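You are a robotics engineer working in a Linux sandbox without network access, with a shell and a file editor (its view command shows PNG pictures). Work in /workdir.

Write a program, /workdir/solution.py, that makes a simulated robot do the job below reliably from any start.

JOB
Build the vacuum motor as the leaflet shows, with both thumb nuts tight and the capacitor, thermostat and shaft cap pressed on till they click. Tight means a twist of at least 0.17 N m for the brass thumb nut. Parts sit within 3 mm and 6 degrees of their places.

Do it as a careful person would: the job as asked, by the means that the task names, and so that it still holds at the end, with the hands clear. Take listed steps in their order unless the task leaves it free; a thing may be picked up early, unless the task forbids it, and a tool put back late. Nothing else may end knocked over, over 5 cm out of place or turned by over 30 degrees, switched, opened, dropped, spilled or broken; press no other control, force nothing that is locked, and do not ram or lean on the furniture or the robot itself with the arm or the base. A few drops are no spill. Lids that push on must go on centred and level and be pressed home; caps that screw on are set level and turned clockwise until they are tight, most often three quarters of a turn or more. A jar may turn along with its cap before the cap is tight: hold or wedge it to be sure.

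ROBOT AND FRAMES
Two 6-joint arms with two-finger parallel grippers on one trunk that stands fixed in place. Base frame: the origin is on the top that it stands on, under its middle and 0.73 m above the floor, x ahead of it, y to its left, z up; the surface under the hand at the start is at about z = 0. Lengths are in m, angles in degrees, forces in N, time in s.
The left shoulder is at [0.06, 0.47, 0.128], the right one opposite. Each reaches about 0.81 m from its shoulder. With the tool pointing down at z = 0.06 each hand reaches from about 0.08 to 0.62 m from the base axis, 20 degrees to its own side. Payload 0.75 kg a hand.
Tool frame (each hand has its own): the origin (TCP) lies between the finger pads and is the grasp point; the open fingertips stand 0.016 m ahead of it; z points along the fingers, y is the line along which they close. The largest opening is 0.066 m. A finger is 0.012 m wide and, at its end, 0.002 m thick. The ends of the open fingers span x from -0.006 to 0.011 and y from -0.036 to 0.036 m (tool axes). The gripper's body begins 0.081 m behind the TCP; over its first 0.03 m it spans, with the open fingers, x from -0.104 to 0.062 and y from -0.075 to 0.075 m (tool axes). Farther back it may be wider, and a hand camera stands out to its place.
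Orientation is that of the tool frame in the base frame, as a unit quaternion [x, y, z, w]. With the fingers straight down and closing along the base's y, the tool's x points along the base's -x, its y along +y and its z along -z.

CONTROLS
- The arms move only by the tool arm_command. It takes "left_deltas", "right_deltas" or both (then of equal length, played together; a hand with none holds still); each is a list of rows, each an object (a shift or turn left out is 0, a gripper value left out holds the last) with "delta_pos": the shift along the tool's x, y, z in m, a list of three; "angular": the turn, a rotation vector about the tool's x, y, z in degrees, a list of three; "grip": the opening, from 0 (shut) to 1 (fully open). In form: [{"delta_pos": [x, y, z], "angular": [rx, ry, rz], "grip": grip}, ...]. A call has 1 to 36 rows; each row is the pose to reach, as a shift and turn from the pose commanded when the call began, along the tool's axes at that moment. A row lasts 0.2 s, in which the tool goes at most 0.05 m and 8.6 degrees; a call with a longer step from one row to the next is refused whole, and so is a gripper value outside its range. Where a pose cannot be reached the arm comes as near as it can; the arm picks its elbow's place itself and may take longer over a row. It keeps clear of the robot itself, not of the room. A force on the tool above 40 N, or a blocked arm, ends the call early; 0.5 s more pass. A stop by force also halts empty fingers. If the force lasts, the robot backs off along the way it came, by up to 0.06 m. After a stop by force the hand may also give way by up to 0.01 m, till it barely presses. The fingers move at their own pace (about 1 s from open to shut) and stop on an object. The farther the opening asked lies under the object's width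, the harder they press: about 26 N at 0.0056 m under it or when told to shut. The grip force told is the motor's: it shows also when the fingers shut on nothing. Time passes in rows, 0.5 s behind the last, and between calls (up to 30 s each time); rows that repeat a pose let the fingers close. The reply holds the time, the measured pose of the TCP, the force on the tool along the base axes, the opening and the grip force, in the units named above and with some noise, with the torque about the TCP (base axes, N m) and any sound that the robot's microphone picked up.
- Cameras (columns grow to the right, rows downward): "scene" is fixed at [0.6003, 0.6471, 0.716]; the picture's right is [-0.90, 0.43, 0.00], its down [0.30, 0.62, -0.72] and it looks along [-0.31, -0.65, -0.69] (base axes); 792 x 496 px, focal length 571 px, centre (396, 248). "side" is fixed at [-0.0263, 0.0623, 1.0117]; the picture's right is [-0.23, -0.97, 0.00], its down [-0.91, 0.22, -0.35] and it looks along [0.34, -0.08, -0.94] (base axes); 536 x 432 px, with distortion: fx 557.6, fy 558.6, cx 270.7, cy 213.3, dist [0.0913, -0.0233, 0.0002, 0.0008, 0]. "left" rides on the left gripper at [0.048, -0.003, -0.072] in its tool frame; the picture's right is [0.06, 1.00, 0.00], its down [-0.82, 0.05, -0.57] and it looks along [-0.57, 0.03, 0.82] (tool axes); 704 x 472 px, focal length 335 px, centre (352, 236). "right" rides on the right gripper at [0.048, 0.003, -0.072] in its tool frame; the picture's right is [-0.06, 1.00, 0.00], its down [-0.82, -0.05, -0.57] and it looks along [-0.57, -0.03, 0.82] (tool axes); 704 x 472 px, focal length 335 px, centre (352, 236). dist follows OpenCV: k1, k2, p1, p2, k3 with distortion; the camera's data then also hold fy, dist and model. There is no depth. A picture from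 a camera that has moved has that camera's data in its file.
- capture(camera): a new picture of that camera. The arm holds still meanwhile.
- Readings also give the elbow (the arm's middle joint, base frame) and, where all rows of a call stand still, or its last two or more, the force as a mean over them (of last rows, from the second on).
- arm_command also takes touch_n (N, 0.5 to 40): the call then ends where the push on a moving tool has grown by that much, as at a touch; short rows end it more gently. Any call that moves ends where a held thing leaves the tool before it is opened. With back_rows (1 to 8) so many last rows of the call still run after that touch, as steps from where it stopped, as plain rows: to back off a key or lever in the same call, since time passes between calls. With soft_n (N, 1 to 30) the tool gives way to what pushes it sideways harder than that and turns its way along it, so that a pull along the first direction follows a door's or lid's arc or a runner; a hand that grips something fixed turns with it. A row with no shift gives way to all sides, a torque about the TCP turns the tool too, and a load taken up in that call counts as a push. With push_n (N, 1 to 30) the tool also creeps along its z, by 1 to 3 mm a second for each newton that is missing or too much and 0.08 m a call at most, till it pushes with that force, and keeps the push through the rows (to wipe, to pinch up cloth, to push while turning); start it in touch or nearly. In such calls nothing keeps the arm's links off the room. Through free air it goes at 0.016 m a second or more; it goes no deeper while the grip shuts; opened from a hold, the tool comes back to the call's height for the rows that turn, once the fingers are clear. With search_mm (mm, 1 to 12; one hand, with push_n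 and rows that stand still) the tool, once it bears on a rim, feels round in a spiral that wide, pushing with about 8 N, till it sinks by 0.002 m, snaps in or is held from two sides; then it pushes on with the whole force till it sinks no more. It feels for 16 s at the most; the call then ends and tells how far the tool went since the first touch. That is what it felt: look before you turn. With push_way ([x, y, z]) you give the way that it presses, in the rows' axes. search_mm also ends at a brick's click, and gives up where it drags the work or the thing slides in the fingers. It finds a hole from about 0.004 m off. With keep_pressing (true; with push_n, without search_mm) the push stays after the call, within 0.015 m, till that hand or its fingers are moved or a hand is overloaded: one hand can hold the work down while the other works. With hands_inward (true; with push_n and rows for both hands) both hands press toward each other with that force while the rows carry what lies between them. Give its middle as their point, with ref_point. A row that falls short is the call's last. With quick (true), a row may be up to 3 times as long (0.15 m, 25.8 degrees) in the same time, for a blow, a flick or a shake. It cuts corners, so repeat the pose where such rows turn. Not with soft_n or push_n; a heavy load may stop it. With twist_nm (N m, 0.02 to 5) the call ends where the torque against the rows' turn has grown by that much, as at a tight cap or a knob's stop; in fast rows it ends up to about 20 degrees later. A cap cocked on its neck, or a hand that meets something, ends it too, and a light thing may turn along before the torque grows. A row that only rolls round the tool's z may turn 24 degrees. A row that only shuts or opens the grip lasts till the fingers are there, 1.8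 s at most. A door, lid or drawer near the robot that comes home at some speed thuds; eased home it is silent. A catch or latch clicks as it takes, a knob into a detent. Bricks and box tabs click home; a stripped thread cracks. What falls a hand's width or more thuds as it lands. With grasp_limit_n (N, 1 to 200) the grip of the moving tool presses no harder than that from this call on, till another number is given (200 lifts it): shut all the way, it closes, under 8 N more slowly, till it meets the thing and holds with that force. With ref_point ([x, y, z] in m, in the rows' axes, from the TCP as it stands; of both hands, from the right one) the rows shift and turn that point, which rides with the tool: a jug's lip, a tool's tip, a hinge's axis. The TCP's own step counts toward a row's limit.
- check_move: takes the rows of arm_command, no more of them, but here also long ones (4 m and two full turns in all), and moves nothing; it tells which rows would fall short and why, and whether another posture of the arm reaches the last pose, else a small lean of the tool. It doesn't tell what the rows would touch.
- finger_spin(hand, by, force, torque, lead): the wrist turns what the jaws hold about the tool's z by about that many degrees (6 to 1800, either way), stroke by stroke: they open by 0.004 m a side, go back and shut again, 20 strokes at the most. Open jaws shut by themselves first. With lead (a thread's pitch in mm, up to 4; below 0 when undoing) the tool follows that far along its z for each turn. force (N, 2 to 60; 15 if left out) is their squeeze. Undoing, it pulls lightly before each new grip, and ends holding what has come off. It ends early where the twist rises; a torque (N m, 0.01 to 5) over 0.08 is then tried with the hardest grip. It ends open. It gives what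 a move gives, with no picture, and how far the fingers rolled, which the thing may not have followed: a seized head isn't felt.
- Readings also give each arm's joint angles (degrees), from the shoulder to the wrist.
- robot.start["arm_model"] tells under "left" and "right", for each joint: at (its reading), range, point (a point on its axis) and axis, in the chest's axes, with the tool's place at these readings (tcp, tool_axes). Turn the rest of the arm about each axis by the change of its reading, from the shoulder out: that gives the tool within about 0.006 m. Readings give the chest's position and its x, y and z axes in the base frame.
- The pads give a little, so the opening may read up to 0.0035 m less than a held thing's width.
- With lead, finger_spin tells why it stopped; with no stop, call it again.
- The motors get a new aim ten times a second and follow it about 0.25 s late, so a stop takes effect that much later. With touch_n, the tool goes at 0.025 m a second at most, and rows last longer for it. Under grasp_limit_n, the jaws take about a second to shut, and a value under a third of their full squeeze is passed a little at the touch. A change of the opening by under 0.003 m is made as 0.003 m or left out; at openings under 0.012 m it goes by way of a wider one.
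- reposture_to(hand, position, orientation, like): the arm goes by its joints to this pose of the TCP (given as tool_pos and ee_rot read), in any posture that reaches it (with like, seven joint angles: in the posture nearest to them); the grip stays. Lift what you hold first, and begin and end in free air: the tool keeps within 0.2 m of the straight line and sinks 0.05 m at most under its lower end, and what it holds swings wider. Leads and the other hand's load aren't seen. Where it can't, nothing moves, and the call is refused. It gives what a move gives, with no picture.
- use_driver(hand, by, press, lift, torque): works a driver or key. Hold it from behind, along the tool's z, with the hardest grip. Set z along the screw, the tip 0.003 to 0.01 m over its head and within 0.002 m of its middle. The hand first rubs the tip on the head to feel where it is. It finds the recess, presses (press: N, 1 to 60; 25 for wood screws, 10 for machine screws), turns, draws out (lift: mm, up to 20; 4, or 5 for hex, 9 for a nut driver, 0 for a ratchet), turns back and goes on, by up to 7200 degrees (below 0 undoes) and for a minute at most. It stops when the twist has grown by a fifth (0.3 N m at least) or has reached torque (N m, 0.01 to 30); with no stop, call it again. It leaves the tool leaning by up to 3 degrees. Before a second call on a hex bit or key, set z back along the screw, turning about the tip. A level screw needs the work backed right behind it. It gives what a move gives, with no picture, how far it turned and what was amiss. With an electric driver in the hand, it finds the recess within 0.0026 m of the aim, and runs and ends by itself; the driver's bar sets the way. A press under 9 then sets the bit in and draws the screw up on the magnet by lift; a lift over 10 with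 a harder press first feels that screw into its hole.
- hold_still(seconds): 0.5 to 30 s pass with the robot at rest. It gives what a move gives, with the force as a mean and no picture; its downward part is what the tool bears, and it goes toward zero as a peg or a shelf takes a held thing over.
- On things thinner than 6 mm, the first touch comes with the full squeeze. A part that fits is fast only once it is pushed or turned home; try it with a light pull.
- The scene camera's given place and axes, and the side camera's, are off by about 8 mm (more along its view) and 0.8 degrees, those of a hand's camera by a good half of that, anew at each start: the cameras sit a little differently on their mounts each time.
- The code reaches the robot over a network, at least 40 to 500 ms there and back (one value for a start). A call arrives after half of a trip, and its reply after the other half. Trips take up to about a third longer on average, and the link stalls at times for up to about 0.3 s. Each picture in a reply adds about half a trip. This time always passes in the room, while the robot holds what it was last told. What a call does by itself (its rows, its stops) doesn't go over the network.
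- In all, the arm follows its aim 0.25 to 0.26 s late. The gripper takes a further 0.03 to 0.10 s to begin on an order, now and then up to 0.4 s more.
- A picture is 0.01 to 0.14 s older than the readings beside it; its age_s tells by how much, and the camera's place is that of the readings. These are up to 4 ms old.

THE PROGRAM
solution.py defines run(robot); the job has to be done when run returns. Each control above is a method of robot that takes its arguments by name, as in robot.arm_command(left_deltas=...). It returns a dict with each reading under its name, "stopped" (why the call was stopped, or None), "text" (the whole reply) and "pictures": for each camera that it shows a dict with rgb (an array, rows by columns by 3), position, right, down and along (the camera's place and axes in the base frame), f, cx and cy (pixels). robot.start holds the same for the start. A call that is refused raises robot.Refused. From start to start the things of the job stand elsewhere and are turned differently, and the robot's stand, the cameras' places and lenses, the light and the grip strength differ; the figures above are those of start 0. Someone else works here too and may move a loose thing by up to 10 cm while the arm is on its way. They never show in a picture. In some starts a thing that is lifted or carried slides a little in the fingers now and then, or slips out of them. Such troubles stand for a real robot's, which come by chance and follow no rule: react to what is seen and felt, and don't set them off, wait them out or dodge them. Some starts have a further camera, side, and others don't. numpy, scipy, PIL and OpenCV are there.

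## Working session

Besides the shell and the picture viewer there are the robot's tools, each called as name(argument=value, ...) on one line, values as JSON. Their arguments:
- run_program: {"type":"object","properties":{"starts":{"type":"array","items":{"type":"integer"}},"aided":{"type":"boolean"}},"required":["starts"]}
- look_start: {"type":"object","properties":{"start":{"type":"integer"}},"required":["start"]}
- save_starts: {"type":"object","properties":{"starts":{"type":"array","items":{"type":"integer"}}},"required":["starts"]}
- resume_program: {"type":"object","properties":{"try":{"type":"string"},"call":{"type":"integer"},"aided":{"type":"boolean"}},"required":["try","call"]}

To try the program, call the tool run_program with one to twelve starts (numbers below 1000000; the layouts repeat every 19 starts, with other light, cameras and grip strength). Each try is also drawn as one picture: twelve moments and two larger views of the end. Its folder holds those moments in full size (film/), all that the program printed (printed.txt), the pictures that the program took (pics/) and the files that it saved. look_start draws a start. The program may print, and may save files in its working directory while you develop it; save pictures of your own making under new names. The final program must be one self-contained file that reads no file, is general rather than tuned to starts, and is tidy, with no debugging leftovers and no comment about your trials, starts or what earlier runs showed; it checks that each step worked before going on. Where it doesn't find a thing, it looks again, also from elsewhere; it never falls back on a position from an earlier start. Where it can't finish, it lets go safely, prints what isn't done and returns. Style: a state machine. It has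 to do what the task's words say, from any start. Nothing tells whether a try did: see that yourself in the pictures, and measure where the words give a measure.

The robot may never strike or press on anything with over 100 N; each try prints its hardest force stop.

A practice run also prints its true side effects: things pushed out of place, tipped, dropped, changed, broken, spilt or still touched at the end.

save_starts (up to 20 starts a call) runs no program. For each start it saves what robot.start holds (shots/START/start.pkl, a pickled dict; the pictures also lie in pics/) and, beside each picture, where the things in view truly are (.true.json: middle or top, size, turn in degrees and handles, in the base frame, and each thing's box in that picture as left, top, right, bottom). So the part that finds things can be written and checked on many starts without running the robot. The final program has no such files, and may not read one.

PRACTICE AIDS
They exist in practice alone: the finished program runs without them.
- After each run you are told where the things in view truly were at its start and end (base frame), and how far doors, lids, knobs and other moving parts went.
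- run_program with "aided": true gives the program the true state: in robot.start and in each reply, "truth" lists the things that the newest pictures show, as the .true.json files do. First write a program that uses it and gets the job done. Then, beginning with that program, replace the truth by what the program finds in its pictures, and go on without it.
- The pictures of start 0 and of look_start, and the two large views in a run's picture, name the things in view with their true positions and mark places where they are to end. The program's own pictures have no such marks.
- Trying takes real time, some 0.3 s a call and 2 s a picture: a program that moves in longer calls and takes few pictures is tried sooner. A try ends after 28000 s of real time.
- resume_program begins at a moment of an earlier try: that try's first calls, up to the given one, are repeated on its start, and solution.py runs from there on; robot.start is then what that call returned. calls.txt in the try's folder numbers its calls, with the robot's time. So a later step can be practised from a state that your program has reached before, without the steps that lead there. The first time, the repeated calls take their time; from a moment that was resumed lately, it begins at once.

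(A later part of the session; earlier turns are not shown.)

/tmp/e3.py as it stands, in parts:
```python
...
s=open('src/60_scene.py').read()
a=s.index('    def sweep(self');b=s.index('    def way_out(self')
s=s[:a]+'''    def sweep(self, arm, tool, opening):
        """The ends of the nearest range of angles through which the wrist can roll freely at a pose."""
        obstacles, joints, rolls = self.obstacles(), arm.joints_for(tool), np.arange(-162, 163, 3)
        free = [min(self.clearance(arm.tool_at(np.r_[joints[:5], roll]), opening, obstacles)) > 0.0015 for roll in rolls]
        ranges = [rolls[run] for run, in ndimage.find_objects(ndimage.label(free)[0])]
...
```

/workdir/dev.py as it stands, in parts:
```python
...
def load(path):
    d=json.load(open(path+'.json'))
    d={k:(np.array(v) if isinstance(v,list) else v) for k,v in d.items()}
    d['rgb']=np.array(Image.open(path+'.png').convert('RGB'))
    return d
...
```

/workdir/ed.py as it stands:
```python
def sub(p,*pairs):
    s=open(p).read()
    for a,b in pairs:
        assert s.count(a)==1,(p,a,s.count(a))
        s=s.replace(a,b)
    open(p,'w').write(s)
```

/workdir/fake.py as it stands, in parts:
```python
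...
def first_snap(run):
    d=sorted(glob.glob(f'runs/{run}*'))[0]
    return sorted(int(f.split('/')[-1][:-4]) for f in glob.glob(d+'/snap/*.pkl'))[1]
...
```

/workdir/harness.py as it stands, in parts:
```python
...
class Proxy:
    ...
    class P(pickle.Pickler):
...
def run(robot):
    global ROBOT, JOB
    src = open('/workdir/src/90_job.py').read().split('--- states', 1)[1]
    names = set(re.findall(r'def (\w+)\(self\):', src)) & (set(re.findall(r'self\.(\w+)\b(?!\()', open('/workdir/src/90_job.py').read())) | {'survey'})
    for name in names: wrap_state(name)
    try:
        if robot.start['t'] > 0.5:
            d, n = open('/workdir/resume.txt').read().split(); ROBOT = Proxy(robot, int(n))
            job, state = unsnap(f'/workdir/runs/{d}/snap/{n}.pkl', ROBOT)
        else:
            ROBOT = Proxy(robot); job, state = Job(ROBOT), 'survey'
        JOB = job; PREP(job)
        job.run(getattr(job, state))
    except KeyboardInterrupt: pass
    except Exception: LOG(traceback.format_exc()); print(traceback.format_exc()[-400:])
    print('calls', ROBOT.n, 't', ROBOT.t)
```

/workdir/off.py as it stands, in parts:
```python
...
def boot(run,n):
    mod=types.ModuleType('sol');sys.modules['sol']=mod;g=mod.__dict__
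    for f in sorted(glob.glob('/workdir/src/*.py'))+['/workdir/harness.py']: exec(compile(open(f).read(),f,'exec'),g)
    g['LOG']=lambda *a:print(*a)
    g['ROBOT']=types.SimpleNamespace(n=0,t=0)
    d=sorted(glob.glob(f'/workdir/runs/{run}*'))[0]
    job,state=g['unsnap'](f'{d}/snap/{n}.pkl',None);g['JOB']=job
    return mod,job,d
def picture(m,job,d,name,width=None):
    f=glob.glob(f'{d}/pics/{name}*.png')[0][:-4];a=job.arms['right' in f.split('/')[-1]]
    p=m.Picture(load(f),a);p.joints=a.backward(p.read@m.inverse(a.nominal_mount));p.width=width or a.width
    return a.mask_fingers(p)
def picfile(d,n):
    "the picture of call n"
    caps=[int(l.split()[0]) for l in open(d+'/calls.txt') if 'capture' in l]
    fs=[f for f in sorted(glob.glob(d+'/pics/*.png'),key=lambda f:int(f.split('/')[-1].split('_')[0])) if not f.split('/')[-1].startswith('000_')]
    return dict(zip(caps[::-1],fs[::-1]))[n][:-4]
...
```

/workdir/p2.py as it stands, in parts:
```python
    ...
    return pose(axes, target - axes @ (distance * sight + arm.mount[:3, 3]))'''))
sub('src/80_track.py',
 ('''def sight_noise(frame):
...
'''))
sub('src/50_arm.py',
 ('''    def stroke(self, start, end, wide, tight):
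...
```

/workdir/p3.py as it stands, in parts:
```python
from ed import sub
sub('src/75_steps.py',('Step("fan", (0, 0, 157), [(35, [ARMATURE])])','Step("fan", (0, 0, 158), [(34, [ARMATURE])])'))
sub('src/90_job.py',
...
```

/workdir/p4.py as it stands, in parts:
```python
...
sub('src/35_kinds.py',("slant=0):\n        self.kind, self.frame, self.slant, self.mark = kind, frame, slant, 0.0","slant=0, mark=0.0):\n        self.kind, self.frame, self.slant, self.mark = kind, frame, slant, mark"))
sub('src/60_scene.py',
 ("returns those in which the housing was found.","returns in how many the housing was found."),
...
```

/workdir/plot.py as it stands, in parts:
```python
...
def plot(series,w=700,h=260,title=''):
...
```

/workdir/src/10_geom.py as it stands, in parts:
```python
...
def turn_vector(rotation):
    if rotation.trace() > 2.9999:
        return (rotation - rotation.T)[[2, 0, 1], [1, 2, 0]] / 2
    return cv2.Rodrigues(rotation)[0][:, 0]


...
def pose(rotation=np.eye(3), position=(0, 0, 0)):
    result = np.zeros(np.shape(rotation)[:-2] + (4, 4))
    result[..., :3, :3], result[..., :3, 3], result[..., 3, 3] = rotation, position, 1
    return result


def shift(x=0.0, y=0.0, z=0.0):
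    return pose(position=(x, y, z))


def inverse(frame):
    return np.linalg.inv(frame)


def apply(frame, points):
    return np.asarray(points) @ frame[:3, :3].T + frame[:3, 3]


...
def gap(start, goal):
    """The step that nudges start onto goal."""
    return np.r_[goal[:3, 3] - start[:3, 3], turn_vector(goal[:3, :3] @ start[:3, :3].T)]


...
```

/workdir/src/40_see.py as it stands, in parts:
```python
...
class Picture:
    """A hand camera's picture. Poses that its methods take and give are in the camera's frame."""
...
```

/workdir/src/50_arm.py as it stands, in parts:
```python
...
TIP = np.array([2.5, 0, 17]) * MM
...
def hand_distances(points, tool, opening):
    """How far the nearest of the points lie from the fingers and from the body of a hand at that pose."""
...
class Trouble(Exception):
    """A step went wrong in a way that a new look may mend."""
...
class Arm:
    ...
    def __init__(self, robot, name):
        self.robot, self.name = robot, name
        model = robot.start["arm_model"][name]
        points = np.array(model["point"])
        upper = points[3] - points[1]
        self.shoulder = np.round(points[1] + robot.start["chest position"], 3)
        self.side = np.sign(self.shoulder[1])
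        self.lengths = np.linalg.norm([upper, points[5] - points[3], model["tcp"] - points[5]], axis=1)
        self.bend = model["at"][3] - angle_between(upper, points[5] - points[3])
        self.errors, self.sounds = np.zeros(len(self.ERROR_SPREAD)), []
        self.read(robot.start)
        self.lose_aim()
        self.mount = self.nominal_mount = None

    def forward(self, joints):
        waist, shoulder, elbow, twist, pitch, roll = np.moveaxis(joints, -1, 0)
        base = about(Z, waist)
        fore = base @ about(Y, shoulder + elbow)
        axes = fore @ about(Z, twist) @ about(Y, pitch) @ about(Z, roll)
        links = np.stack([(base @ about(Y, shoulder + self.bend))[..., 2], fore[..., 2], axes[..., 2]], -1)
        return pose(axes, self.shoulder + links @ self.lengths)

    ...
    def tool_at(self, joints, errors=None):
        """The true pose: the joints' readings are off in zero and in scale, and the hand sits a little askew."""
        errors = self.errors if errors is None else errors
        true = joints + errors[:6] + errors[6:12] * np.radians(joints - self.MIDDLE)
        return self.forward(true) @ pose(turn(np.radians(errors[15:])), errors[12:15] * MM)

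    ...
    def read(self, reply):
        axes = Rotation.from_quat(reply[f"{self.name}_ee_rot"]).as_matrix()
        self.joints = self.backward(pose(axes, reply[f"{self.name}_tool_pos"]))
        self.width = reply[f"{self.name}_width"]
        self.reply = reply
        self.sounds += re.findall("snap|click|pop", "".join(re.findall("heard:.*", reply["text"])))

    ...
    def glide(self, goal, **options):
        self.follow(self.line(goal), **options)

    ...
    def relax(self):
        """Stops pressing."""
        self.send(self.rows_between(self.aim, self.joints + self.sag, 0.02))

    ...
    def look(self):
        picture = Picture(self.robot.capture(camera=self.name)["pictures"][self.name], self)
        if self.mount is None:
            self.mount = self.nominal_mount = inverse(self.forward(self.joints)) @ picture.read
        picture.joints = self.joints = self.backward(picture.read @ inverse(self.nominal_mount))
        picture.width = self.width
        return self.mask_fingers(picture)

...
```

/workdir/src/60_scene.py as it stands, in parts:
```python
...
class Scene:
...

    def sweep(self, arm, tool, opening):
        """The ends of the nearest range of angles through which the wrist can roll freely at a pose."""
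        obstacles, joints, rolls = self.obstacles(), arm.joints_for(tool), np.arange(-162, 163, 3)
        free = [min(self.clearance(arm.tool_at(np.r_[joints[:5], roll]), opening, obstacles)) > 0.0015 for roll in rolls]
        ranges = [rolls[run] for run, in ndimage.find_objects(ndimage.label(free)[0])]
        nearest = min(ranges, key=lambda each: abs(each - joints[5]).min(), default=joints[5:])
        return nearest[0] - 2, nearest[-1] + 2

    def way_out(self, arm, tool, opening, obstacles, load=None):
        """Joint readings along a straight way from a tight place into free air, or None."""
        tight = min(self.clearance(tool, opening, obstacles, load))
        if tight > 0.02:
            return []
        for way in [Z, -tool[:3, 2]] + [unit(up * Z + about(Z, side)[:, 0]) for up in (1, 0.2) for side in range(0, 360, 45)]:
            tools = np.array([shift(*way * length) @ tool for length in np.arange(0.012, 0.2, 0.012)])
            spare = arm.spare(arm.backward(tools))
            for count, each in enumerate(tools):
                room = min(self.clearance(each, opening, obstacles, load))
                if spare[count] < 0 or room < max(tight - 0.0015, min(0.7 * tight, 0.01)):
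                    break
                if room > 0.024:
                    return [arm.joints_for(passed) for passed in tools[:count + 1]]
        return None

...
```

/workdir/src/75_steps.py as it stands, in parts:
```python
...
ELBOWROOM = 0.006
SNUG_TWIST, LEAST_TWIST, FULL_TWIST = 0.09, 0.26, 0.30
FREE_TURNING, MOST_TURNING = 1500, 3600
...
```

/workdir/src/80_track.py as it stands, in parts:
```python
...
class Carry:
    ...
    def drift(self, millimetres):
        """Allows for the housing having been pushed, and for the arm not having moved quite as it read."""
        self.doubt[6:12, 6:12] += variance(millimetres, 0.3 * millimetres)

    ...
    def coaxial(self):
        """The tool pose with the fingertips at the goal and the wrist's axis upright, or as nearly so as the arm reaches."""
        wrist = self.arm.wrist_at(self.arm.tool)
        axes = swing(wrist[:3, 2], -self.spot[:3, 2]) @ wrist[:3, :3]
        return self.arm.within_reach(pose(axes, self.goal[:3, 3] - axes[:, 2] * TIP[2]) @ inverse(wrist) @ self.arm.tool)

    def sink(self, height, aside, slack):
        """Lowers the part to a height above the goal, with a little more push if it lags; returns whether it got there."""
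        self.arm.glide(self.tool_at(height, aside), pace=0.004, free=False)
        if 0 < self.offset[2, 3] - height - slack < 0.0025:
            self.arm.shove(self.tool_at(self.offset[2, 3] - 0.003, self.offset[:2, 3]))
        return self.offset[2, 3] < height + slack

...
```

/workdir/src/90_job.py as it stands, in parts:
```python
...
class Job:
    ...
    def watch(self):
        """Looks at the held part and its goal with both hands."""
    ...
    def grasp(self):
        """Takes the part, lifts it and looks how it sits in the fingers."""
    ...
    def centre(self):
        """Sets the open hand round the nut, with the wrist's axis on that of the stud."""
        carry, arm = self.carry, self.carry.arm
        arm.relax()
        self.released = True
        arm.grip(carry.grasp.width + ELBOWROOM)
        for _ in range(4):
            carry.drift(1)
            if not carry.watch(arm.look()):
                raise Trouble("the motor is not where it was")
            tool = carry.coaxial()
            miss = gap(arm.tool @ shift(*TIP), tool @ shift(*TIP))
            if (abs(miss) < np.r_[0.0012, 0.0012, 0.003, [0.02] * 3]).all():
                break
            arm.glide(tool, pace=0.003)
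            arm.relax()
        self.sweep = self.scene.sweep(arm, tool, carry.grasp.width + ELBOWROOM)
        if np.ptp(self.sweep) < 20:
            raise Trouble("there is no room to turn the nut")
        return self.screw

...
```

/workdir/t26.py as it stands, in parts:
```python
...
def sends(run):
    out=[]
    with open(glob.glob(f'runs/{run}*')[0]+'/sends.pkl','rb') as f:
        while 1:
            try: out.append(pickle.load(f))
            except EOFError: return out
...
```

```bash
cd /workdir && cat t26.py | head -20; cat > t45.py <<'EOF'
from off import *
from t26 import sends
import sys
run,n0,lo,hi=sys.argv[1],*map(int,sys.argv[2:5])
m,job,d=boot(run,n0);a=job.carry.arm;G=job.carry.goal
np.set_printoptions(precision=2,suppress=True,linewidth=220)
for n,name,q0,a0,aims,q1,sag,F,M,t,ok in sends(run):
    if lo<=n<=hi:
        i=[1,2,4]
        print(n,len(aims),'daim',(aims[-1]-a0)[i],'dq',(q1-q0)[i],'defl',(aims[-1]-q1)[i],'sag',sag[i],'z%.1f'%(m.apply(a.tool_at(q1),m.TIP)[2]*1e3))
print(q1)
EOF
python3 t45.py 038 642 633 722 | grep -v 'daim \[ *-\?0\. *-\?0\. *-\?0\. *\] dq \[ *-\?0.0[0-4]'
```

```text
from dev import *
import sys
def sends(run):
    out=[]
    with open(glob.glob(f'runs/{run}*')[0]+'/sends.pkl','rb') as f:
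        while 1:
            try: out.append(pickle.load(f))
            except EOFError: return out
np.set_printoptions(precision=2)
if __name__=='__main__':
  lo,hi=int(sys.argv[2]),int(sys.argv[3])
  for n,name,q0,a0,aims,q1,sag,F,M,t,ok in sends(sys.argv[1]):
    if lo<=n<=hi:
        seq=np.vstack([a0,aims]);d=np.diff(seq,axis=0);last=np.array([next((x for x in d[::-1,j] if abs(x)>1e-6),0) for j in range(6)])
        print(n,name[0],len(aims),'dq',(q1-q0).round(1).tolist(),'last',''.join('+-'[int(x<0)] if x else '0' for x in last),'aim-q',(aims[-1]-q1).round(2).tolist())
634 5 daim [-0.69  0.65  1.5 ] dq [-0.26  0.77  0.87] defl [-2.3  -0.49  0.57] sag [-1.78 -0.93  0.26] z172.4
635 1 daim [ 0.6  -0.47 -0.25] dq [-0.03  0.04 -0.  ] defl [-1.67 -1.    0.32] sag [-1.7  -0.96  0.31] z172.5
637 3 daim [0. 0. 0.] dq [-0.34  0.08 -0.08] defl [-1.56 -0.63  0.17] sag [-1.7  -0.96  0.31] z175.3
638 6 daim [0. 0. 0.] dq [ 0.09 -0.1   0.46] defl [-1.66 -0.53 -0.29] sag [-1.7  -0.96  0.31] z175.0
640 6 daim [0. 0. 0.] dq [ 0.11 -0.15  0.35] defl [-1.73 -0.51 -0.27] sag [-1.7  -0.96  0.31] z174.5
641 7 daim [0. 0. 0.] dq [-0.12  0.28 -0.48] defl [-1.61 -0.79  0.22] sag [-1.7  -0.96  0.31] z174.1
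642 6 daim [0. 0. 0.] dq [ 0.11 -0.13  0.32] defl [-1.72 -0.66 -0.11] sag [-1.7  -0.96  0.31] z173.8
643 1 daim [ 0.02 -0.3   0.42] dq [-0.02  0.03 -0.01] defl [-1.68 -0.99  0.32] sag [-1.7  -0.96  0.31] z173.8
644 1 daim [0. 0. 0.] dq [ 0.08 -0.2   0.24] defl [-1.77 -0.79  0.08] sag [-1.7  -0.96  0.31] z174.1
646 4 daim [-0.45  0.73 -0.74] dq [-0.3   0.17 -0.02] defl [-2.13  0.16 -0.63] sag [-1.7  -0.96  0.31] z175.9
647 1 daim [ 0.58 -0.61  0.38] dq [ 0.    0.02 -0.26] defl [-1.55 -0.46  0.01] sag [-1.55 -0.45 -0.25] z175.8
649 4 daim [-0.45  1.19 -1.02] dq [-0.31  1.42 -0.92] defl [-1.98 -0.27 -0.14] sag [-1.55 -0.45 -0.25] z170.8
650 1 daim [ 0.58 -0.42  0.17] dq [-0.09 -0.03  0.11] defl [-1.32 -0.66 -0.09] sag [-1.4  -0.69  0.03] z171.7
652 3 daim [-0.49  0.28  0.27] dq [-0.26  0.15  0.28] defl [-1.88  0.04 -0.28] sag [-1.4  -0.69  0.03] z173.2
653 1 daim [ 0.59 -0.53  0.08] dq [ 0.07 -0.12  0.05] defl [-1.36 -0.37 -0.25] sag [-1.29 -0.49 -0.2 ] z173.2
655 2 daim [-0.44  0.63 -0.46] dq [-0.35  1.04 -0.82] defl [-1.7  -0.39  0.08] sag [-1.29 -0.49 -0.2 ] z170.7
656 1 daim [ 0.58 -0.4   0.13] dq [-0.02  0.06  0.15] defl [-1.1  -0.85  0.06] sag [-1.12 -0.79  0.22] z170.6
657 7 daim [0. 0. 0.] dq [ 0.05 -0.15 -0.19] defl [-1.15 -0.7   0.26] sag [-1.12 -0.79  0.22] z171.0
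658 6 daim [0. 0. 0.] dq [ 0.17 -0.2   0.7 ] defl [-1.32 -0.5  -0.44] sag [-1.12 -0.79  0.22] z170.5
659 7 daim [0. 0. 0.] dq [-0.    0.01 -0.33] defl [-1.31 -0.51 -0.11] sag [-1.12 -0.79  0.22] z170.5
660 6 daim [0. 0. 0.] dq [ 0.05 -0.02  0.31] defl [-1.36 -0.49 -0.42] sag [-1.12 -0.79  0.22] z170.2
663 1 daim [ 0.28 -0.33  0.61] dq [-0.05  0.08 -0.07] defl [-1.07 -0.88  0.28] sag [-1.12 -0.79  0.22] z170.0
664 1 daim [0. 0. 0.] dq [0. 0. 0.] defl [-1.07 -0.88  0.28] sag [-1.12 -0.79  0.22] z170.0
666 3 daim [-0.57  0.19 -0.18] dq [-0.38  0.62 -0.51] defl [-1.67 -0.63  0.29] sag [-1.12 -0.79  0.22] z170.0
667 1 daim [ 0.61 -0.42  0.18] dq [ 0.04 -0.07  0.16] defl [-1.1  -0.98  0.31] sag [-1.06 -1.05  0.47] z170.0
669 3 daim [-0.51  0.1   0.62] dq [-0.26  0.1   0.91] defl [-1.69 -0.48 -0.09] sag [-1.06 -1.05  0.47] z171.5
670 1 daim [ 0.62 -0.5  -0.08] dq [ 0.05 -0.25 -0.02] defl [-1.12 -0.72 -0.16] sag [-1.07 -0.97 -0.17] z172.4
672 7 daim [0. 0. 0.] dq [-0.43  0.71 -0.57] defl [-1.04 -0.84  0.24] sag [-1.07 -0.97 -0.17] z172.5
673 6 daim [0. 0. 0.] dq [ 0.15 -0.18  0.27] defl [-1.19 -0.65 -0.04] sag [-1.07 -0.97 -0.17] z172.1
674 7 daim [0. 0. 0.] dq [ 0.13 -0.21  0.25] defl [-1.32 -0.44 -0.28] sag [-1.07 -0.97 -0.17] z172.2
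675 6 daim [0. 0. 0.] dq [-0.06  0.12 -0.13] defl [-1.26 -0.56 -0.15] sag [-1.07 -0.97 -0.17] z172.0
676 7 daim [0. 0. 0.] dq [ 0.11 -0.18  0.08] defl [-1.37 -0.38 -0.23] sag [-1.07 -0.97 -0.17] z172.0
677 6 daim [0. 0. 0.] dq [ 0.14 -0.2   0.28] defl [-1.51 -0.18 -0.51] sag [-1.07 -0.97 -0.17] z171.8
678 1 daim [ 0.44 -0.8   0.34] dq [ 0.27 -0.46  0.43] defl [-1.34 -0.52 -0.6 ] sag [-1.07 -0.97 -0.17] z171.8
679 1 daim [0. 0. 0.] dq [-0.11  0.13 -0.26] defl [-1.23 -0.65 -0.34] sag [-1.07 -0.97 -0.17] z172.1
681 7 daim [0. 0. 0.] dq [-0.17  0.28 -0.29] defl [-1.5  -0.19 -0.35] sag [-1.07 -0.97 -0.17] z172.1
682 6 daim [0. 0. 0.] dq [-0.18  0.33  0.17] defl [-1.32 -0.52 -0.52] sag [-1.07 -0.97 -0.17] z172.0
683 7 daim [0. 0. 0.] dq [ 0.07  0.14 -0.59] defl [-1.38 -0.65  0.07] sag [-1.07 -0.97 -0.17] z170.7
687 1 daim [ 0.33 -0.34  0.25] dq [0. 0. 0.] defl [-1.07 -0.97 -0.17] sag [-1.07 -0.97 -0.17] z170.7
690 3 daim [-1.22  1.4  -1.49] dq [-0.24  1.17 -1.35] defl [-2.42 -0.08 -0.34] sag [-1.07 -0.97 -0.17] z166.8
691 1 daim [ 0.77 -0.56  0.22] dq [-0.1   0.16 -0.16] defl [-1.56 -0.8   0.05] sag [-1.66 -0.64 -0.11] z166.8
693 5 daim [-1.38  0.9   0.2 ] dq [-0.55  0.72  0.06] defl [-2.73 -0.07 -0.01] sag [-1.66 -0.64 -0.11] z167.8
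694 1 daim [ 0.71 -0.5  -0.11] dq [-0.04  0.03  0.01] defl [-1.98 -0.6  -0.13] sag [-2.02 -0.57 -0.12] z168.0
696 4 daim [-1.02  0.5  -0.21] dq [-0.85  1.08 -0.7 ] defl [-2.46 -0.67  0.26] sag [-2.02 -0.57 -0.12] z169.7
697 1 daim [ 0.58 -0.36  0.11] dq [-0.03 -0.19  0.32] defl [-1.84 -0.85  0.05] sag [-1.87 -1.04  0.37] z170.9
699 3 daim [-0.44 -0.12  0.6 ] dq [-0.3  -0.04  0.66] defl [-2.37 -0.23 -0.36] sag [-1.87 -1.04  0.37] z174.0
700 1 daim [ 0.59 -0.55  0.18] dq [ 0.02 -0.09  0.07] defl [-1.8  -0.68 -0.25] sag [-1.77 -0.77 -0.18] z174.3
701 7 daim [0. 0. 0.] dq [-0.15  0.06 -0.31] defl [-1.65 -0.74  0.06] sag [-1.77 -0.77 -0.18] z175.3
702 6 daim [0. 0. 0.] dq [ 0.15 -0.23  0.33] defl [-1.8  -0.51 -0.26] sag [-1.77 -0.77 -0.18] z175.2
705 7 daim [0. 0. 0.] dq [-0.06  0.04 -0.02] defl [-1.73 -0.47 -0.23] sag [-1.77 -0.77 -0.18] z176.0
707 1 daim [-0.06 -0.32  0.13] dq [ 0.09 -0.15  0.15] defl [-1.87 -0.63 -0.33] sag [-1.77 -0.77 -0.18] z176.2
708 1 daim [0. 0. 0.] dq [-0.07  0.1  -0.28] defl [-1.79 -0.73 -0.06] sag [-1.77 -0.77 -0.18] z176.3
710 2 daim [-0.4   1.07 -1.05] dq [-0.29  0.75 -0.71] defl [-2.24  0.17 -0.53] sag [-1.77 -0.77 -0.18] z174.9
711 1 daim [ 0.59 -0.57  0.26] dq [-0.12  0.23 -0.35] defl [-1.53 -0.64  0.08] sag [-1.65 -0.41 -0.27] z174.8
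713 4 daim [-0.47  1.07 -0.18] dq [-0.36  1.44 -0.48] defl [-1.93 -0.51  0.19] sag [-1.65 -0.41 -0.27] z170.5
714 1 daim [ 0.49 -0.36 -0.08] dq [-0.04  0.05 -0.12] defl [-1.39 -0.93  0.23] sag [-1.44 -0.88  0.11] z170.6
716 3 daim [-0.05 -0.87  0.75] dq [-0.36 -0.18  0.43] defl [-1.51 -0.89  0.28] sag [-1.44 -0.88  0.11] z174.7
717 1 daim [ 0.32  0.14 -0.23] dq [-0.07  0.32 -0.46] defl [-1.12 -1.08  0.52] sag [-1.19 -0.76  0.05] z173.6
719 3 daim [0.12 0.66 0.16] dq [-0.26  0.6   0.23] defl [-1.14 -0.32  0.23] sag [-1.19 -0.76  0.05] z172.9
720 1 daim [ 0.13 -0.47 -0.23] dq [ 0.01  0.08 -0.09] defl [-1.02 -0.87  0.09] sag [-1.01 -0.79 -0.  ] z172.4
721 7 daim [0. 0. 0.] dq [ 0.24 -0.32  0.21] defl [-1.26 -0.56 -0.13] sag [-1.01 -0.79 -0.  ] z172.0
722 6 daim [0. 0. 0.] dq [ 0.1  -0.17  0.39] defl [-1.36 -0.38 -0.52] sag [-1.01 -0.79 -0.  ] z172.0
[-59.84  30.43  53.78   3.34  96.81  10.48]
```

```bash
cd /workdir && grep -n "class Picture" -A42 src/40_see.py; cat start0/pics/000_left.json; cat > t46.py <<'EOF'
from fake import *
import pickle
np.set_printoptions(precision=2,suppress=True,linewidth=220)
for run in ['029_start2']+['032_start%d'%k for k in (0,3,4,6,8,9,10)]+['033_start%d'%k for k in (2,14,15)]:
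    m,job,d=boot(run,first_snap(run) if run[:3]!='029' else 630)
    k=int(run.split('start')[1]);st=pickle.load(open(f'shots/{k}/start.pkl','rb'))
    o=[]
    for a in job.arms:
        T=m.pose(m.Rotation.from_quat(st[a.name+'_ee_rot']).as_matrix(),st[a.name+'_tool_pos']);p=m.Picture(st['pictures'][a.name],a)
        M=m.inverse(T)@p.read
        o.append(f"{a.name[0]} start {M[:3,3]*1e3} first-look minus start {(a.nominal_mount[:3,3]-M[:3,3])*1e3} {np.degrees(m.turn_vector(M[:3,:3].T@a.nominal_mount[:3,:3]))}")
    print(run,*o)
print({k:v for k,v in st.items() if k not in('pictures','arm_model','text')})
EOF
python3 t46.py
```

```text
3:class Picture:
4-    """A hand camera's picture. Poses that its methods take and give are in the camera's frame."""
5-
6-    def __init__(self, data, arm=None):
7-        self.data, self.arm, self.joints, self.width, self.known = data, arm, None, None, (None, None)
8-        self.rgb = np.asarray(data["rgb"])[..., :3]
9-        self.focal, self.middle = data["f"], np.array([data["cx"], data["cy"]]) - 0.5
10-        axes = Rotation.from_matrix(np.c_[data["right"], data["down"], data["along"]]).as_matrix()
11-        self.read = pose(axes, data["position"])
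12-        self.free = np.ones(self.rgb.shape[:2], np.uint8)
13-
14-    @property
15-    @functools.lru_cache(maxsize=4)
16-    def tone(self):
17-        return cv2.log(cv2.GaussianBlur(self.rgb.astype(np.float32), (0, 0), 0.7) + 25)
18-
19-    @property
20-    @functools.lru_cache(maxsize=4)
21-    def slopes(self):
22-        across = cv2.Sobel(self.tone, -1, 1, 0, scale=1 / 8)
23-        down = cv2.Sobel(self.tone, -1, 0, 1, scale=1 / 8)
24-        return cv2.merge([cv2.transform(a * b, np.full((1, 3), 1 / 3)) for a, b in ((across, across), (across, down), (down, down))])
25-
26-    @property
27-    def camera(self):
28-        """Where the camera stood, by all that is known of the arm by now."""
29-        key = self.arm.errors.tobytes(), self.arm.mount.tobytes()
30-        if self.known[0] != key:
31-            self.known = key, self.arm.tool_at(self.joints) @ self.arm.mount
32-        return self.known[1]
33-
34-    def project(self, points):
35-        return points[..., :2] / np.maximum(points[..., 2:], 0.005) * self.focal + self.middle
36-
37-    def rays(self, pixels):
38-        flat = (np.asarray(pixels, float) - self.middle) / self.focal
39-        return np.concatenate([flat, np.ones_like(flat[..., :1])], -1)
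40-
41-    @staticmethod
42-    def sample(layer, pixels, smooth=cv2.INTER_LINEAR):
43-        flat = pixels.reshape(-1, 2).astype(np.float32)
44-        padded = np.vstack([flat, np.zeros((-len(flat) % 512 + 512, 2), np.float32)])
45-        values = cv2.remap(layer, padded.reshape(-1, 512, 2), None, smooth, borderMode=cv2.BORDER_CONSTANT)
{"position": [0.3021, 0.0525, 0.3104], "right": [-0.0544, 0.9984, 0.0132], "down": [0.8217, 0.0372, 0.5687], "along": [0.5674, 0.0417, -0.8224], "f": 334.9, "cx": 352.0, "cy": 236.0, "age_s": 0.032}029_start2 l start [ 48.   -3.6 -71.3] first-look minus start [-0.1 -0.2  0. ] [-0.1  0.1  0. ] r start [ 47.7   3.3 -71.2] first-look minus start [-0.5 -0.2  0.2] [0.1 0.1 0. ]
032_start0 l start [ 46.5  -3.1 -71.5] first-look minus start [0.2 0.3 0. ] [-0.1 -0.1  0. ] r start [ 47.5   2.8 -71.2] first-look minus start [ 0.3 -0.3 -0.2] [-0.  -0.1 -0. ]
032_start3 l start [ 48.   -2.5 -71.5] first-look minus start [-0.1  0.2  0.2] [ 0.3 -0.1 -0.1] r start [ 47.3   3.3 -71.2] first-look minus start [-0.1 -0.1  0.2] [ 0.1  0.1 -0. ]
032_start4 l start [ 48.2  -3.1 -71.1] first-look minus start [-0.2 -0.4 -0.1] [-0.1  0.1  0.1] r start [ 47.7   3.1 -71.1] first-look minus start [-0.1 -0.1 -0.3] [ 0.1  0.1 -0. ]
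032_start6 l start [ 48.4  -2.9 -71.4] first-look minus start [ 0.  -0.   0.4] [-0.1 -0.  -0. ] r start [ 47.6   3.1 -71.1] first-look minus start [-0.  -0.2 -0.2] [ 0.1  0.1 -0.1]
032_start8 l start [ 48.6  -2.9 -71.1] first-look minus start [-0.1  0.3 -0.1] [ 0.  -0.  -0.1] r start [ 47.3   2.9 -71. ] first-look minus start [ 0.3  0.  -0.1] [-0.1  0.  -0.1]
032_start9 l start [ 46.8  -3.3 -71.1] first-look minus start [ 0.4 -0.2 -0.3] [-0.  -0.1 -0.1] r start [ 47.8   2.7 -71.1] first-look minus start [-0.1 -0.3 -0. ] [ 0.1 -0.   0.1]
032_start10 l start [ 47.   -3.5 -71. ] first-look minus start [-0.  -0.  -0.2] [-0.  -0.  -0.1] r start [ 47.8   2.9 -71.2] first-look minus start [-0.6 -0.2  0.4] [-0.1  0.1 -0. ]
033_start2 l start [ 48.   -3.6 -71.3] first-look minus start [ 0.2 -0.1  0.3] [-0.1  0.   0. ] r start [ 47.7   3.3 -71.2] first-look minus start [-0.2 -0.2  0.1] [-0.   0.1  0. ]
033_start14 l start [ 48.4  -2.5 -71.3] first-look minus start [-0.2 -0.1  0.4] [ 0.1 -0.1  0.1] r start [ 47.2   2.8 -70.9] first-look minus start [ 0.1  0.3 -0.3] [ 0.1 -0.1 -0. ]
033_start15 l start [ 46.4  -3.3 -71.2] first-look minus start [ 0.1  0.  -0.1] [-0.   0.  -0.1] r start [ 47.4   3.3 -71.3] first-look minus start [ 0.2 -0.6  0.9] [ 0.   0.1 -0. ]
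{'stopped': None, 't': 0.0, 'left_tool_pos': [0.3394, 0.0943, 0.2402], 'left_ee_rot': [0.003, 1.0, 0.007, -0.004], 'left_contact_force': [0.4, 0.8, -0.4], 'left_moment': [-0.02, 0.03, 0.03], 'left_width': 0.0661, 'left_finger_force': 0.0, 'left_joint angles': [53.4, 24.5, 0.0, 53.3, 0.0, 103.2, 53.0], 'left_elbow': [0.1662, 0.3269, 0.3759], 'right_tool_pos': [0.3497, -0.2277, 0.2418], 'right_ee_rot': [-0.003, 1.0, -0.003, -0.005], 'right_contact_force': [-0.9, -0.1, -0.1], 'right_moment': [0.04, -0.04, -0.02], 'right_width': 0.0661, 'right_finger_force': 0.0, 'right_joint angles': [39.9, 4.1, 0.0, 82.3, 0.1, 94.3, 39.6], 'right_elbow': [0.1222, -0.418, 0.423], 'chest position': [0.0002, 0.0001, 0.128], 'chest axes': [[1.0, 0.0, 0.0], [0.0, 1.0, 0.0], [0.0, 0.0, 1.0]]}
```

```bash
cd /workdir && cat > t47.py <<'EOF'
from fake import *
from t26 import sends
import pickle,json
import matplotlib; matplotlib.use('Agg'); import matplotlib.pyplot as plt
np.set_printoptions(precision=2,suppress=True,linewidth=220)
run='032_start6'
m,job,d=boot(run,first_snap(run))
caps=[int(l.split()[0]) for l in open(d+'/calls.txt') if 'capture' in l]
fs=[f for f in sorted(glob.glob(d+'/pics/*.json'),key=lambda f:int(f.split('/')[-1].split('_')[0])) if not f.split('/')[-1].startswith('000_') and 'true' not in f]
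S=sends(run);fig,ax=plt.subplots(4,1,figsize=(13,10))
for ai,a in enumerate(job.arms):
    rows=[]
    for n,f in zip(caps[::-1],fs[::-1]):
        if a.name not in f.split('/')[-1]: continue
        last=[s for s in S if s[0]<n and s[1]==a.name]
        if not last or n-last[-1][0]>2: continue
        j=json.load(open(f));P=m.pose(m.Rotation.from_matrix(np.c_[j['right'],j['down'],j['along']]).as_matrix(),j['position'])
        D=m.inverse(a.forward(last[-1][5]))@P@m.inverse(a.nominal_mount)
        rows.append(np.r_[n,D[:3,3]*1e3,np.degrees(m.turn_vector(D[:3,:3]))])
    R=np.array(rows);print(a.name,len(R),np.median(R[:,1:],0),1.48*np.median(abs(R[:,1:]-np.median(R[:,1:],0)),0),R[:,1:].std(0))
    ax[2*ai].plot(R[:,0],R[:,1:4],'.');ax[2*ai+1].plot(R[:,0],R[:,4:],'.')
plt.tight_layout();plt.savefig('v/a.png',dpi=70)
EOF
python3 t47.py; grep -n capture runs/038_start2/calls.txt | head -3
```

```text
6:6 11.7 s capture
8:8 14.6 s capture
10:10 17.7 s captureTraceback (most recent call last):
  File "/workdir/t47.py", line 4, in <module>
    import matplotlib; matplotlib.use('Agg'); import matplotlib.pyplot as plt
    ^^^^^^^^^^^^^^^^^
ModuleNotFoundError: No module named 'matplotlib'
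```

```bash
cd /workdir && sed -i '/matplotlib/d;/plt\.tight/d;s/;fig,ax=.*//;s/    ax\[2\*ai\].*/    print(R[::6])/' t47.py && python3 t47.py
```

```text
left 194 [-0.2 -0.3 -0.3  0.1 -0.  -0. ] [0.5 0.5 0.3 0.1 0.1 0.1] [0.6 0.5 0.4 0.1 0.1 0.1]
[[2517.    -0.8   -0.9   -0.4    0.1   -0.    -0. ]
 [2452.    -0.4   -0.6   -0.8    0.     0.1   -0.1]
 [2407.    -0.1   -0.2   -0.5    0.1   -0.     0. ]
 [2353.     0.1   -0.2   -0.3    0.1    0.1   -0.1]
 [2323.    -0.3   -0.    -0.1    0.     0.    -0. ]
 [2310.    -0.5   -0.     0.     0.    -0.    -0. ]
 [1192.    -0.2    0.1   -0.5    0.    -0.    -0. ]
 [1164.    -0.1    0.    -0.1   -0.     0.    -0.1]
 [ 967.    -0.7   -0.5   -0.     0.1    0.1   -0.1]
 [ 773.    -0.2   -0.6   -0.2    0.1   -0.    -0.1]
 [ 717.    -0.8   -0.7   -0.1    0.2   -0.    -0.1]
 [ 691.    -0.6   -0.6   -0.5    0.1    0.    -0.1]
 [ 666.    -0.7   -0.8   -0.8    0.1   -0.1    0. ]
 [ 632.     0.6   -0.4    1.    -0.     0.1   -0.1]
 [ 600.    -1.    -1.1   -0.3    0.1   -0.    -0.1]
 [ 574.     0.2    0.3    1.    -0.1    0.1   -0.1]
 [ 542.    -0.     0.4    0.3   -0.     0.1   -0.1]
 [ 518.    -0.9   -0.4   -0.4    0.1   -0.2   -0.1]
 [ 433.    -0.4   -0.3   -0.     0.1    0.    -0.1]
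 [ 421.    -0.2   -0.4    0.2    0.1    0.2    0. ]
 [ 375.     0.1    0.4   -0.3   -0.1    0.    -0.1]
 [ 363.    -0.2    0.3   -0.2    0.    -0.1   -0. ]
 [ 333.     0.1    0.3   -0.8   -0.    -0.1   -0.1]
 [ 303.    -0.6   -1.3   -0.3    0.1   -0.1   -0. ]
 [ 268.    -0.1    0.7   -1.3    0.     0.1   -0. ]
 [ 232.     0.    -0.2   -0.5    0.1   -0.    -0.1]
 [ 203.    -2.     0.4   -0.1    0.1   -0.1   -0.1]
 [ 167.    -1.1   -1.1   -0.3    0.2    0.    -0.1]
 [ 117.     0.2    0.    -0.8   -0.1    0.1   -0. ]
 [  88.    -0.7   -0.8   -0.5    0.2   -0.1   -0. ]
 [  32.    -0.8    1.2   -0.6   -0.1   -0.1   -0. ]
 [  20.    -0.3   -1.    -0.2    0.1    0.1   -0. ]
 [   8.     0.1   -0.3   -0.1    0.    -0.1   -0. ]]
right 104 [-0.2 -0.1  0.   0.1 -0.1  0.1] [0.3 0.2 0.2 0.1 0.1 0.1] [0.2 0.2 0.2 0.1 0.1 0.1]
[[2507.    -0.4    0.1   -0.2    0.1   -0.1    0.1]
 [2454.     0.    -0.1    0.3    0.1   -0.2    0.2]
 [2370.    -0.2    0.1   -0.1    0.     0.     0.1]
 [2358.     0.1   -0.2    0.2    0.1   -0.     0. ]
 [2330.     0.1    0.1    0.1    0.1   -0.     0. ]
 [1207.    -0.4    0.1    0.1    0.     0.     0.1]
 [1179.    -0.2    0.1    0.     0.    -0.     0. ]
 [ 941.    -0.3    0.    -0.2    0.1   -0.2    0. ]
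 [ 743.    -0.1   -0.2   -0.2    0.1   -0.1    0.1]
 [ 606.    -0.4   -0.2   -0.1    0.    -0.1    0.1]
 [ 498.     0.1   -0.2   -0.     0.1   -0.1    0.1]
 [ 450.    -0.4   -0.    -0.3    0.1   -0.     0. ]
 [ 438.    -0.    -0.2    0.1    0.1    0.1    0.1]
 [ 382.    -0.5    0.1    0.     0.1   -0.1    0. ]
 [ 204.    -0.2   -0.2    0.4    0.1   -0.2    0.1]
 [  94.     0.2   -0.2   -0.1    0.1   -0.2    0.2]
 [  49.    -0.4    0.    -0.1   -0.    -0.1    0.1]
 [  37.    -0.2   -0.1   -0.1    0.    -0.1    0.1]]
```

```bash
cd /workdir && cat > /tmp/e4.py <<'EOF'
from ed import sub
s=open('src/60_scene.py').read()
a=s.index('    def sweep(self');b=s.index('    def way_out(self')
open('src/60_scene.py','w').write(s[:a]+s[b:])
sub('src/80_track.py',('''    def sink(self''','''    def sweep(self, opening):
        """The ends of the nearest range of angles through which the wrist can roll clear of the motor."""
        joints, rolls = self.arm.joints, np.arange(-162, 163, 3)
        motor = np.vstack([apply(self.spot @ seat, shape.cloud) for shape, seat in self.members])
        free = [hand_distances(motor, self.arm.tool_at(np.r_[joints[:5], roll]), opening).min() > 0.002 for roll in rolls]
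        ranges = [rolls[run] for run, in ndimage.find_objects(ndimage.label(free)[0])]
        nearest = min(ranges, key=lambda each: abs(each - joints[5]).min(), default=joints[5:])
        return nearest[0] - 2, nearest[-1] + 2

    def sink(self'''))
sub('src/90_job.py',('''        for _ in range(4):
            carry.drift(1)
            if not carry.watch(arm.look()):
                raise Trouble("the motor is not where it was")
            tool = carry.coaxial()
            miss = gap(arm.tool @ shift(*TIP), tool @ shift(*TIP))
            if (abs(miss) < np.r_[0.0012, 0.0012, 0.003, [0.02] * 3]).all():
                break
            arm.glide(tool, pace=0.003)
            arm.relax()
        self.sweep = self.scene.sweep(arm, tool, carry.grasp.width + ELBOWROOM)
''','''        for attempt in range(5):
            carry.drift(1)
            if not carry.watch(arm.look()):
                raise Trouble("the motor is not where it was")
            tool = shift(z=-0.001) @ carry.coaxial()
            miss = gap(arm.tool @ shift(*TIP), tool @ shift(*TIP))
            if attempt == 4 or np.linalg.norm(miss[:2]) < 0.002 and abs(miss[2]) < 0.004 and np.linalg.norm(miss[3:]) < 0.03:
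                break
            arm.glide(tool, pace=0.003)
            arm.relax()
        self.sweep = carry.sweep(carry.grasp.width + ELBOWROOM)
'''))
sub('src/75_steps.py',('0.09, 0.26, 0.30','0.09, 0.28, 0.32'))
sub('src/50_arm.py',('''        self.mount = self.nominal_mount = None
''','''        self.mount = self.nominal_mount = inverse(self.forward(self.joints)) @ Picture(robot.start["pictures"][name]).read
'''),('''        if self.mount is None:
            self.mount = self.nominal_mount = inverse(self.forward(self.joints)) @ picture.read
''',''))
EOF
python3 /tmp/e4.py; ./sm.sh 032_start0 032_start6;  ./lg.sh 032_start0 205 275
```

```text
== 032_start0
0-115 227s thermosta: l50 r10* I ssL p12 p17 + +
115-185 279s capacitor: l45 v v v l45 v l10* slid I ssL p12 p17 + +
185-422 458s bearing: l50* I ssswswswswws [272!the part does not go in] r40* [318!here is no way to the part] l0 r40* I ssswsssL + +
422-496 150s steel spa: l30* [422!to the arm's resting place] r30* I slid wwLss + -
496-626 239s steel spa: l20* I sLswwwwww [547!art sticks on its way down] l40* I L - +
626-664 71s field coi: l10* I Lsw + +
664-721 111s armature: l100 l50* I I L - +
721-765 77s brush pla: l20* I I I sL + +
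765-800 60s brush: r0* slid I Lsw + +
800-854 103s brush: r20 slid r0* I Lsw + +
854-923 142s nylon spa: l-70 l50* I Lsswsw + +
923-953 55s nylon spa: r10* I L + +
953-996 80s end brack: r10* v v v I I sL + +
996-1604 997s thumb nut: r10 l0* I sL C C C C C C C C C C C C C C C C [1603!is not between the fingers] [1604!the way is out of reach] [1604!to the arm's resting place] [1604!to the arm's resting place] [1604!to the arm's resting place] [1604!to the arm's resting place] [1604!to the arm's resting place] [1604!to the arm's resting place] [1604!to the arm's resting place]
== 032_start6
0-107 218s thermosta: l45 l10* I L p12 p17 + +
107-186 338s capacitor: l45 l100 r-40 l10* I L p12 p17 + +
186-215 62s bearing: l40* I L + +
215-251 68s steel spa: l30* I L - +
251-287 70s steel spa: l30* I L - +
287-326 71s field coi: l0* I sLsw + +
326-515 385s armature: l100 v l100 v [348!part is not in the fingers] l100 [406!part is not in the fingers] l-100 slid r45* r45* slid I s I sL - - +
515-559 67s brush pla: l10* I I I L + +
559-589 66s brush: l10* I L - - +
589-617 51s brush: l30* slid I L - +
617-650 62s nylon spa: l20* I sL + +
650-680 54s nylon spa: l0* I L + +
680-730 96s end brack: l10* v v v I I sL + +
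730-925 296s thumb nut: r10 l0* I sL C C + +
925-2396 2577s thumb nut: r10 l0* I ssL C C C [1145!is not between the fingers] C C C C C C C C C C C C C [2301!the nut does not get tight] C + -
2396-2435 65s bearing: l10* I s I sL + +
2435-2465 56s fan: r30* I sL + -
2465-2518 110s shaft cap: r-40 l10* I L + +
2518-2520 10s : 
0 0s SURVEY thermostat cpu2 05:23 146MB
205 573s off [0.3 -1.1 10.1] [-0.2 -0.3 -0.] F[-2.9, 0.7, 3.0] w24.3 
207 573s CHECK held [1.8 -0.1 2.4] [-0.7 -0.7 0.] w24.3 
207 573s WATCH [-1. 0. 9.2] [-0.1 -0.2 0.1] held [1.6 -0.1 2.5] [-0.7 -0.7 0.]
208 575s off [0.9 -0.6 4.7] [0.1 0.2 0.1] F[1.2, -0.2, 5.2] w24.3 
209 577s off [0.9 -0.4 -0.2] [-0.5 -0.2 0.2] F[-3.2, 3.2, 8.8] w24.3 
210 578s shove off [1.4 -0.3 -0.1] [-0.3 -0.6 0.1] F[-3.1, 7.3, 12.4] w24.3 
211 580s off [0.3 -0.8 3.3] [-0.6 0.1 -0.] F[-0.3, -0.5, -7.8] w24.3 
212 581s off [0.5 -0.6 2.9] [-0.3 -0. -0.] F[7.3, -6.8, -0.7] w24.3 
213 582s off [1. -0.7 -0.] [-0.5 -0.4 -0.2] F[-4.1, 3.6, 10.1] w24.3 
214 584s shove off [1.1 -0.4 -0.1] [-0.4 -0.4 0.] F[-2.5, 5.5, 14.4] w24.5 
215 585s off [-0. -0.6 3.] [-0.4 0.4 -0.1] F[-2.6, -0.8, -8.1] w24.3 
216 586s off [-0. -0.6 3.3] [-0.1 0.4 -0.3] F[6.2, -7.9, -1.9] w24.3 
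217 588s off [1.1 -0.2 0.] [0.3 -0.8 -0.1] F[0.4, -0.5, 7.1] w24.3 
218 589s shove off [1. -0. -0.2] [-0.4 -0.4 0.3] F[-10.6, 9.1, 9.4] w24.3 
219 590s off [0.2 0.1 7.2] [-0.2 -0.2 0.5] F[1.2, -3.1, -7.4] w24.3 
221 590s CHECK held [1.7 -0.1 2.5] [-0.7 -0.7 0.] w24.3 
221 590s WATCH [-1.5 0.5 6.5] [0. -0.2 0.8] held [1.6 -0.1 2.5] [-0.7 -0.7 0.]
222 593s off [1.4 0.4 5.9] [0.1 -0.3 0.8] F[-8.3, 9.3, 2.7] w24.3 
223 595s off [1.6 0.3 0.9] [0.3 -0.7 0.7] F[-4.3, 4.6, 10.1] w24.3 
224 596s off [0.9 -0.4 3.3] [-0.4 0.2 0.5] F[-1.8, -0.5, -8.5] w24.3 
225 598s off [0.6 -0.4 2.9] [0.1 -0.1 0.1] F[5.7, -8.4, -1.1] w24.3 
226 599s off [0.4 -0.2 0.2] [0.1 -0.6 0.1] F[-5.1, 3.7, 10.9] w24.3 
227 600s shove off [0.5 -0. -0.] [-0.3 -0.6 0.5] F[-10.7, 9.8, 12.4] w24.3 
228 602s off [-1.6 -0.3 4.1] [-0.7 0.1 0.8] F[-0.5, -1.8, -7.4] w24.3 
229 603s off [-0.4 0.3 2.6] [0. 0. 1.] F[6.3, -6.6, -0.7] w24.3 
230 605s off [0.7 0.5 0.8] [0.7 -0.4 0.9] F[1.3, -0.6, 7.1] w24.3 
231 606s off [-0.2 0.1 8.] [-0.1 -0. 1.] F[-1.0, -1.8, -7.0] w24.3 
233 606s CHECK held [1.7 -0.1 2.5] [-0.7 -0.7 0.] w24.3 
233 606s WATCH [-1. 0.6 7.1] [-0. -0. 1.1] held [1.5 -0.1 2.5] [-0.7 -0.6 0.]
234 609s off [2.1 0.4 8.5] [0. -0.5 1.] F[-4.7, 3.6, 6.0] w24.3 
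235 611s off [1. -0.1 0.2] [0.6 -0.7 0.6] F[-4.6, 2.9, 10.5] w24.3 
236 612s shove off [0.9 -0.1 -0.1] [-0.5 -0.4 1.3] F[-11.1, 10.1, 11.6] w24.3 
237 614s off [-1.5 -0.1 3.9] [-0.4 0.4 1.2] F[4.8, -5.0, -7.1] w24.3 
238 615s off [-2.5 0.1 1.6] [0.2 0.1 1.4] F[8.3, -8.3, -0.5] w24.3 
239 616s off [-2. 0.4 1.6] [0.1 -0.3 1.5] F[-1.0, 2.6, 11.3] w24.3 
240 618s off [-2.5 0.2 6.] [-0.5 0.5 1.6] F[1.7, -2.3, -7.2] w24.3 
241 619s off [-1.2 0.5 2.9] [-0.2 0.5 1.6] F[-1.6, 1.7, 3.4] w24.3 
242 621s off [1.2 0.7 0.9] [0.5 -0.6 1.6] F[-1.0, 3.6, 9.5] w24.3 
243 622s off [1.3 1.1 4.7] [-0.1 -0.1 1.9] F[-1.8, 1.0, -7.0] w24.3 
245 622s CHECK held [1.6 -0.1 2.5] [-0.6 -0.2 0.] w24.3 
245 622s WATCH [-0.1 1.6 4.] [0. 0.5 2.3] held [1.4 -0.1 2.5] [-0.6 -0.1 0.]
246 625s off [-3.1 0.2 2.] [-0. -0.1 2.3] F[8.9, -8.5, -2.8] w24.3 
247 626s off [1.2 -0.1 0.1] [-0.1 -0.3 2.1] F[-9.8, 9.7, 7.2] w24.3 
248 628s shove off [1.3 0.1 -0.] [0. -0.3 2.1] F[-10.0, 13.2, 10.3] w24.3 
249 629s off [-0.2 1. 5.9] [-0.5 0.1 2.5] F[-0.4, -2.1, -7.8] w24.3 
250 630s off [-0.5 1.3 3.1] [0.4 0. 2.5] F[8.9, -8.9, -2.6] w24.3 
251 632s off [0.3 1.4 1.7] [0.7 -0.6 3.] F[2.3, -0.6, 6.4] w24.3 
252 633s off [0.6 -0.5 8.1] [-0.3 -0. 3.3] F[1.1, -1.1, -7.6] w24.3 
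253 635s off [1.7 2. 6.3] [-0.1 -0.4 3.3] F[-9.5, 10.2, 1.3] w24.3 
254 636s off [1.1 2.1 1.6] [0.4 -0.5 3.3] F[0.9, 1.6, 9.2] w24.3 
255 638s off [-0.8 1.4 6.9] [-0.3 0.3 3.5] F[1.0, -1.8, -6.5] w24.3 
257 638s CHECK held [1.5 -0.1 2.6] [-0.5 0.4 -0.] w24.3 
257 638s WATCH [-2.1 1.9 5.8] [-0.1 0.9 3.5] held [1.4 -0.1 2.6] [-0.5 0.4 -0.]
258 641s off [-3.7 0.6 1.8] [0. 0.4 4.1] F[9.4, -10.4, -3.4] w24.3 
259 642s off [-0.4 1.1 1.8] [0.6 -0.6 3.8] F[1.9, 0.4, 6.9] w24.3 
260 644s off [0.2 -1.9 9.5] [-0.4 -0.2 3.5] F[0.8, -1.4, -6.5] w24.3 
261 645s off [2.8 0.2 5.9] [-0. -0.1 3.5] F[-7.3, 8.1, 1.7] w24.3 
262 647s off [2.5 0.3 1.2] [0.4 -0.8 3.4] F[0.3, 2.5, 8.1] w24.3 
263 648s off [1.1 -0.8 7.1] [-0.3 0.1 3.4] F[1.1, -1.6, -7.1] w24.3 
264 650s off [-2. 1.3 4.3] [0.4 -0.1 3.5] F[1.2, -0.6, 4.2] w24.3 
265 652s off [0.9 1.7 1.7] [0.1 -0.4 3.1] F[-11.1, 13.1, 6.6] w24.3 
266 653s off [-1.3 0.8 6.3] [-0.8 -0.1 2.9] F[0.2, -1.6, -7.5] w24.3 
268 653s CHECK held [1.4 -0.1 2.6] [-0.4 0.6 -0.] w24.3 
268 653s WATCH [-2. 1.5 5.2] [-0.6 -0. 3.2] held [1.3 -0.1 2.6] [-0.4 0.6 -0.]
269 656s off [-0.6 -2.3 3.1] [-0.5 -0.1 2.9] F[9.9, -9.2, -3.3] w24.3 
270 658s off [1.3 -1.2 0.3] [0.1 -0.4 2.8] F[-0.4, 1.2, 5.0] w24.3 
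271 659s shove off [1.3 -1. 0.] [-0.3 -0.3 3.3] F[-4.1, 6.1, 8.4] w24.3 
272 660s off [0.3 -2.2 6.8] [-0.3 -0. 3.3] F[1.0, -1.9, -6.1] w24.3 
272 660s TROUBLE the part does not go in
272 660s RECOVER bearing cpu472 06:35 389MB
273 662s off [-0.2 -2.7 15.6] [-0.4 0.1 3.3] F[0.9, -1.1, -6.6] w24.3 
```

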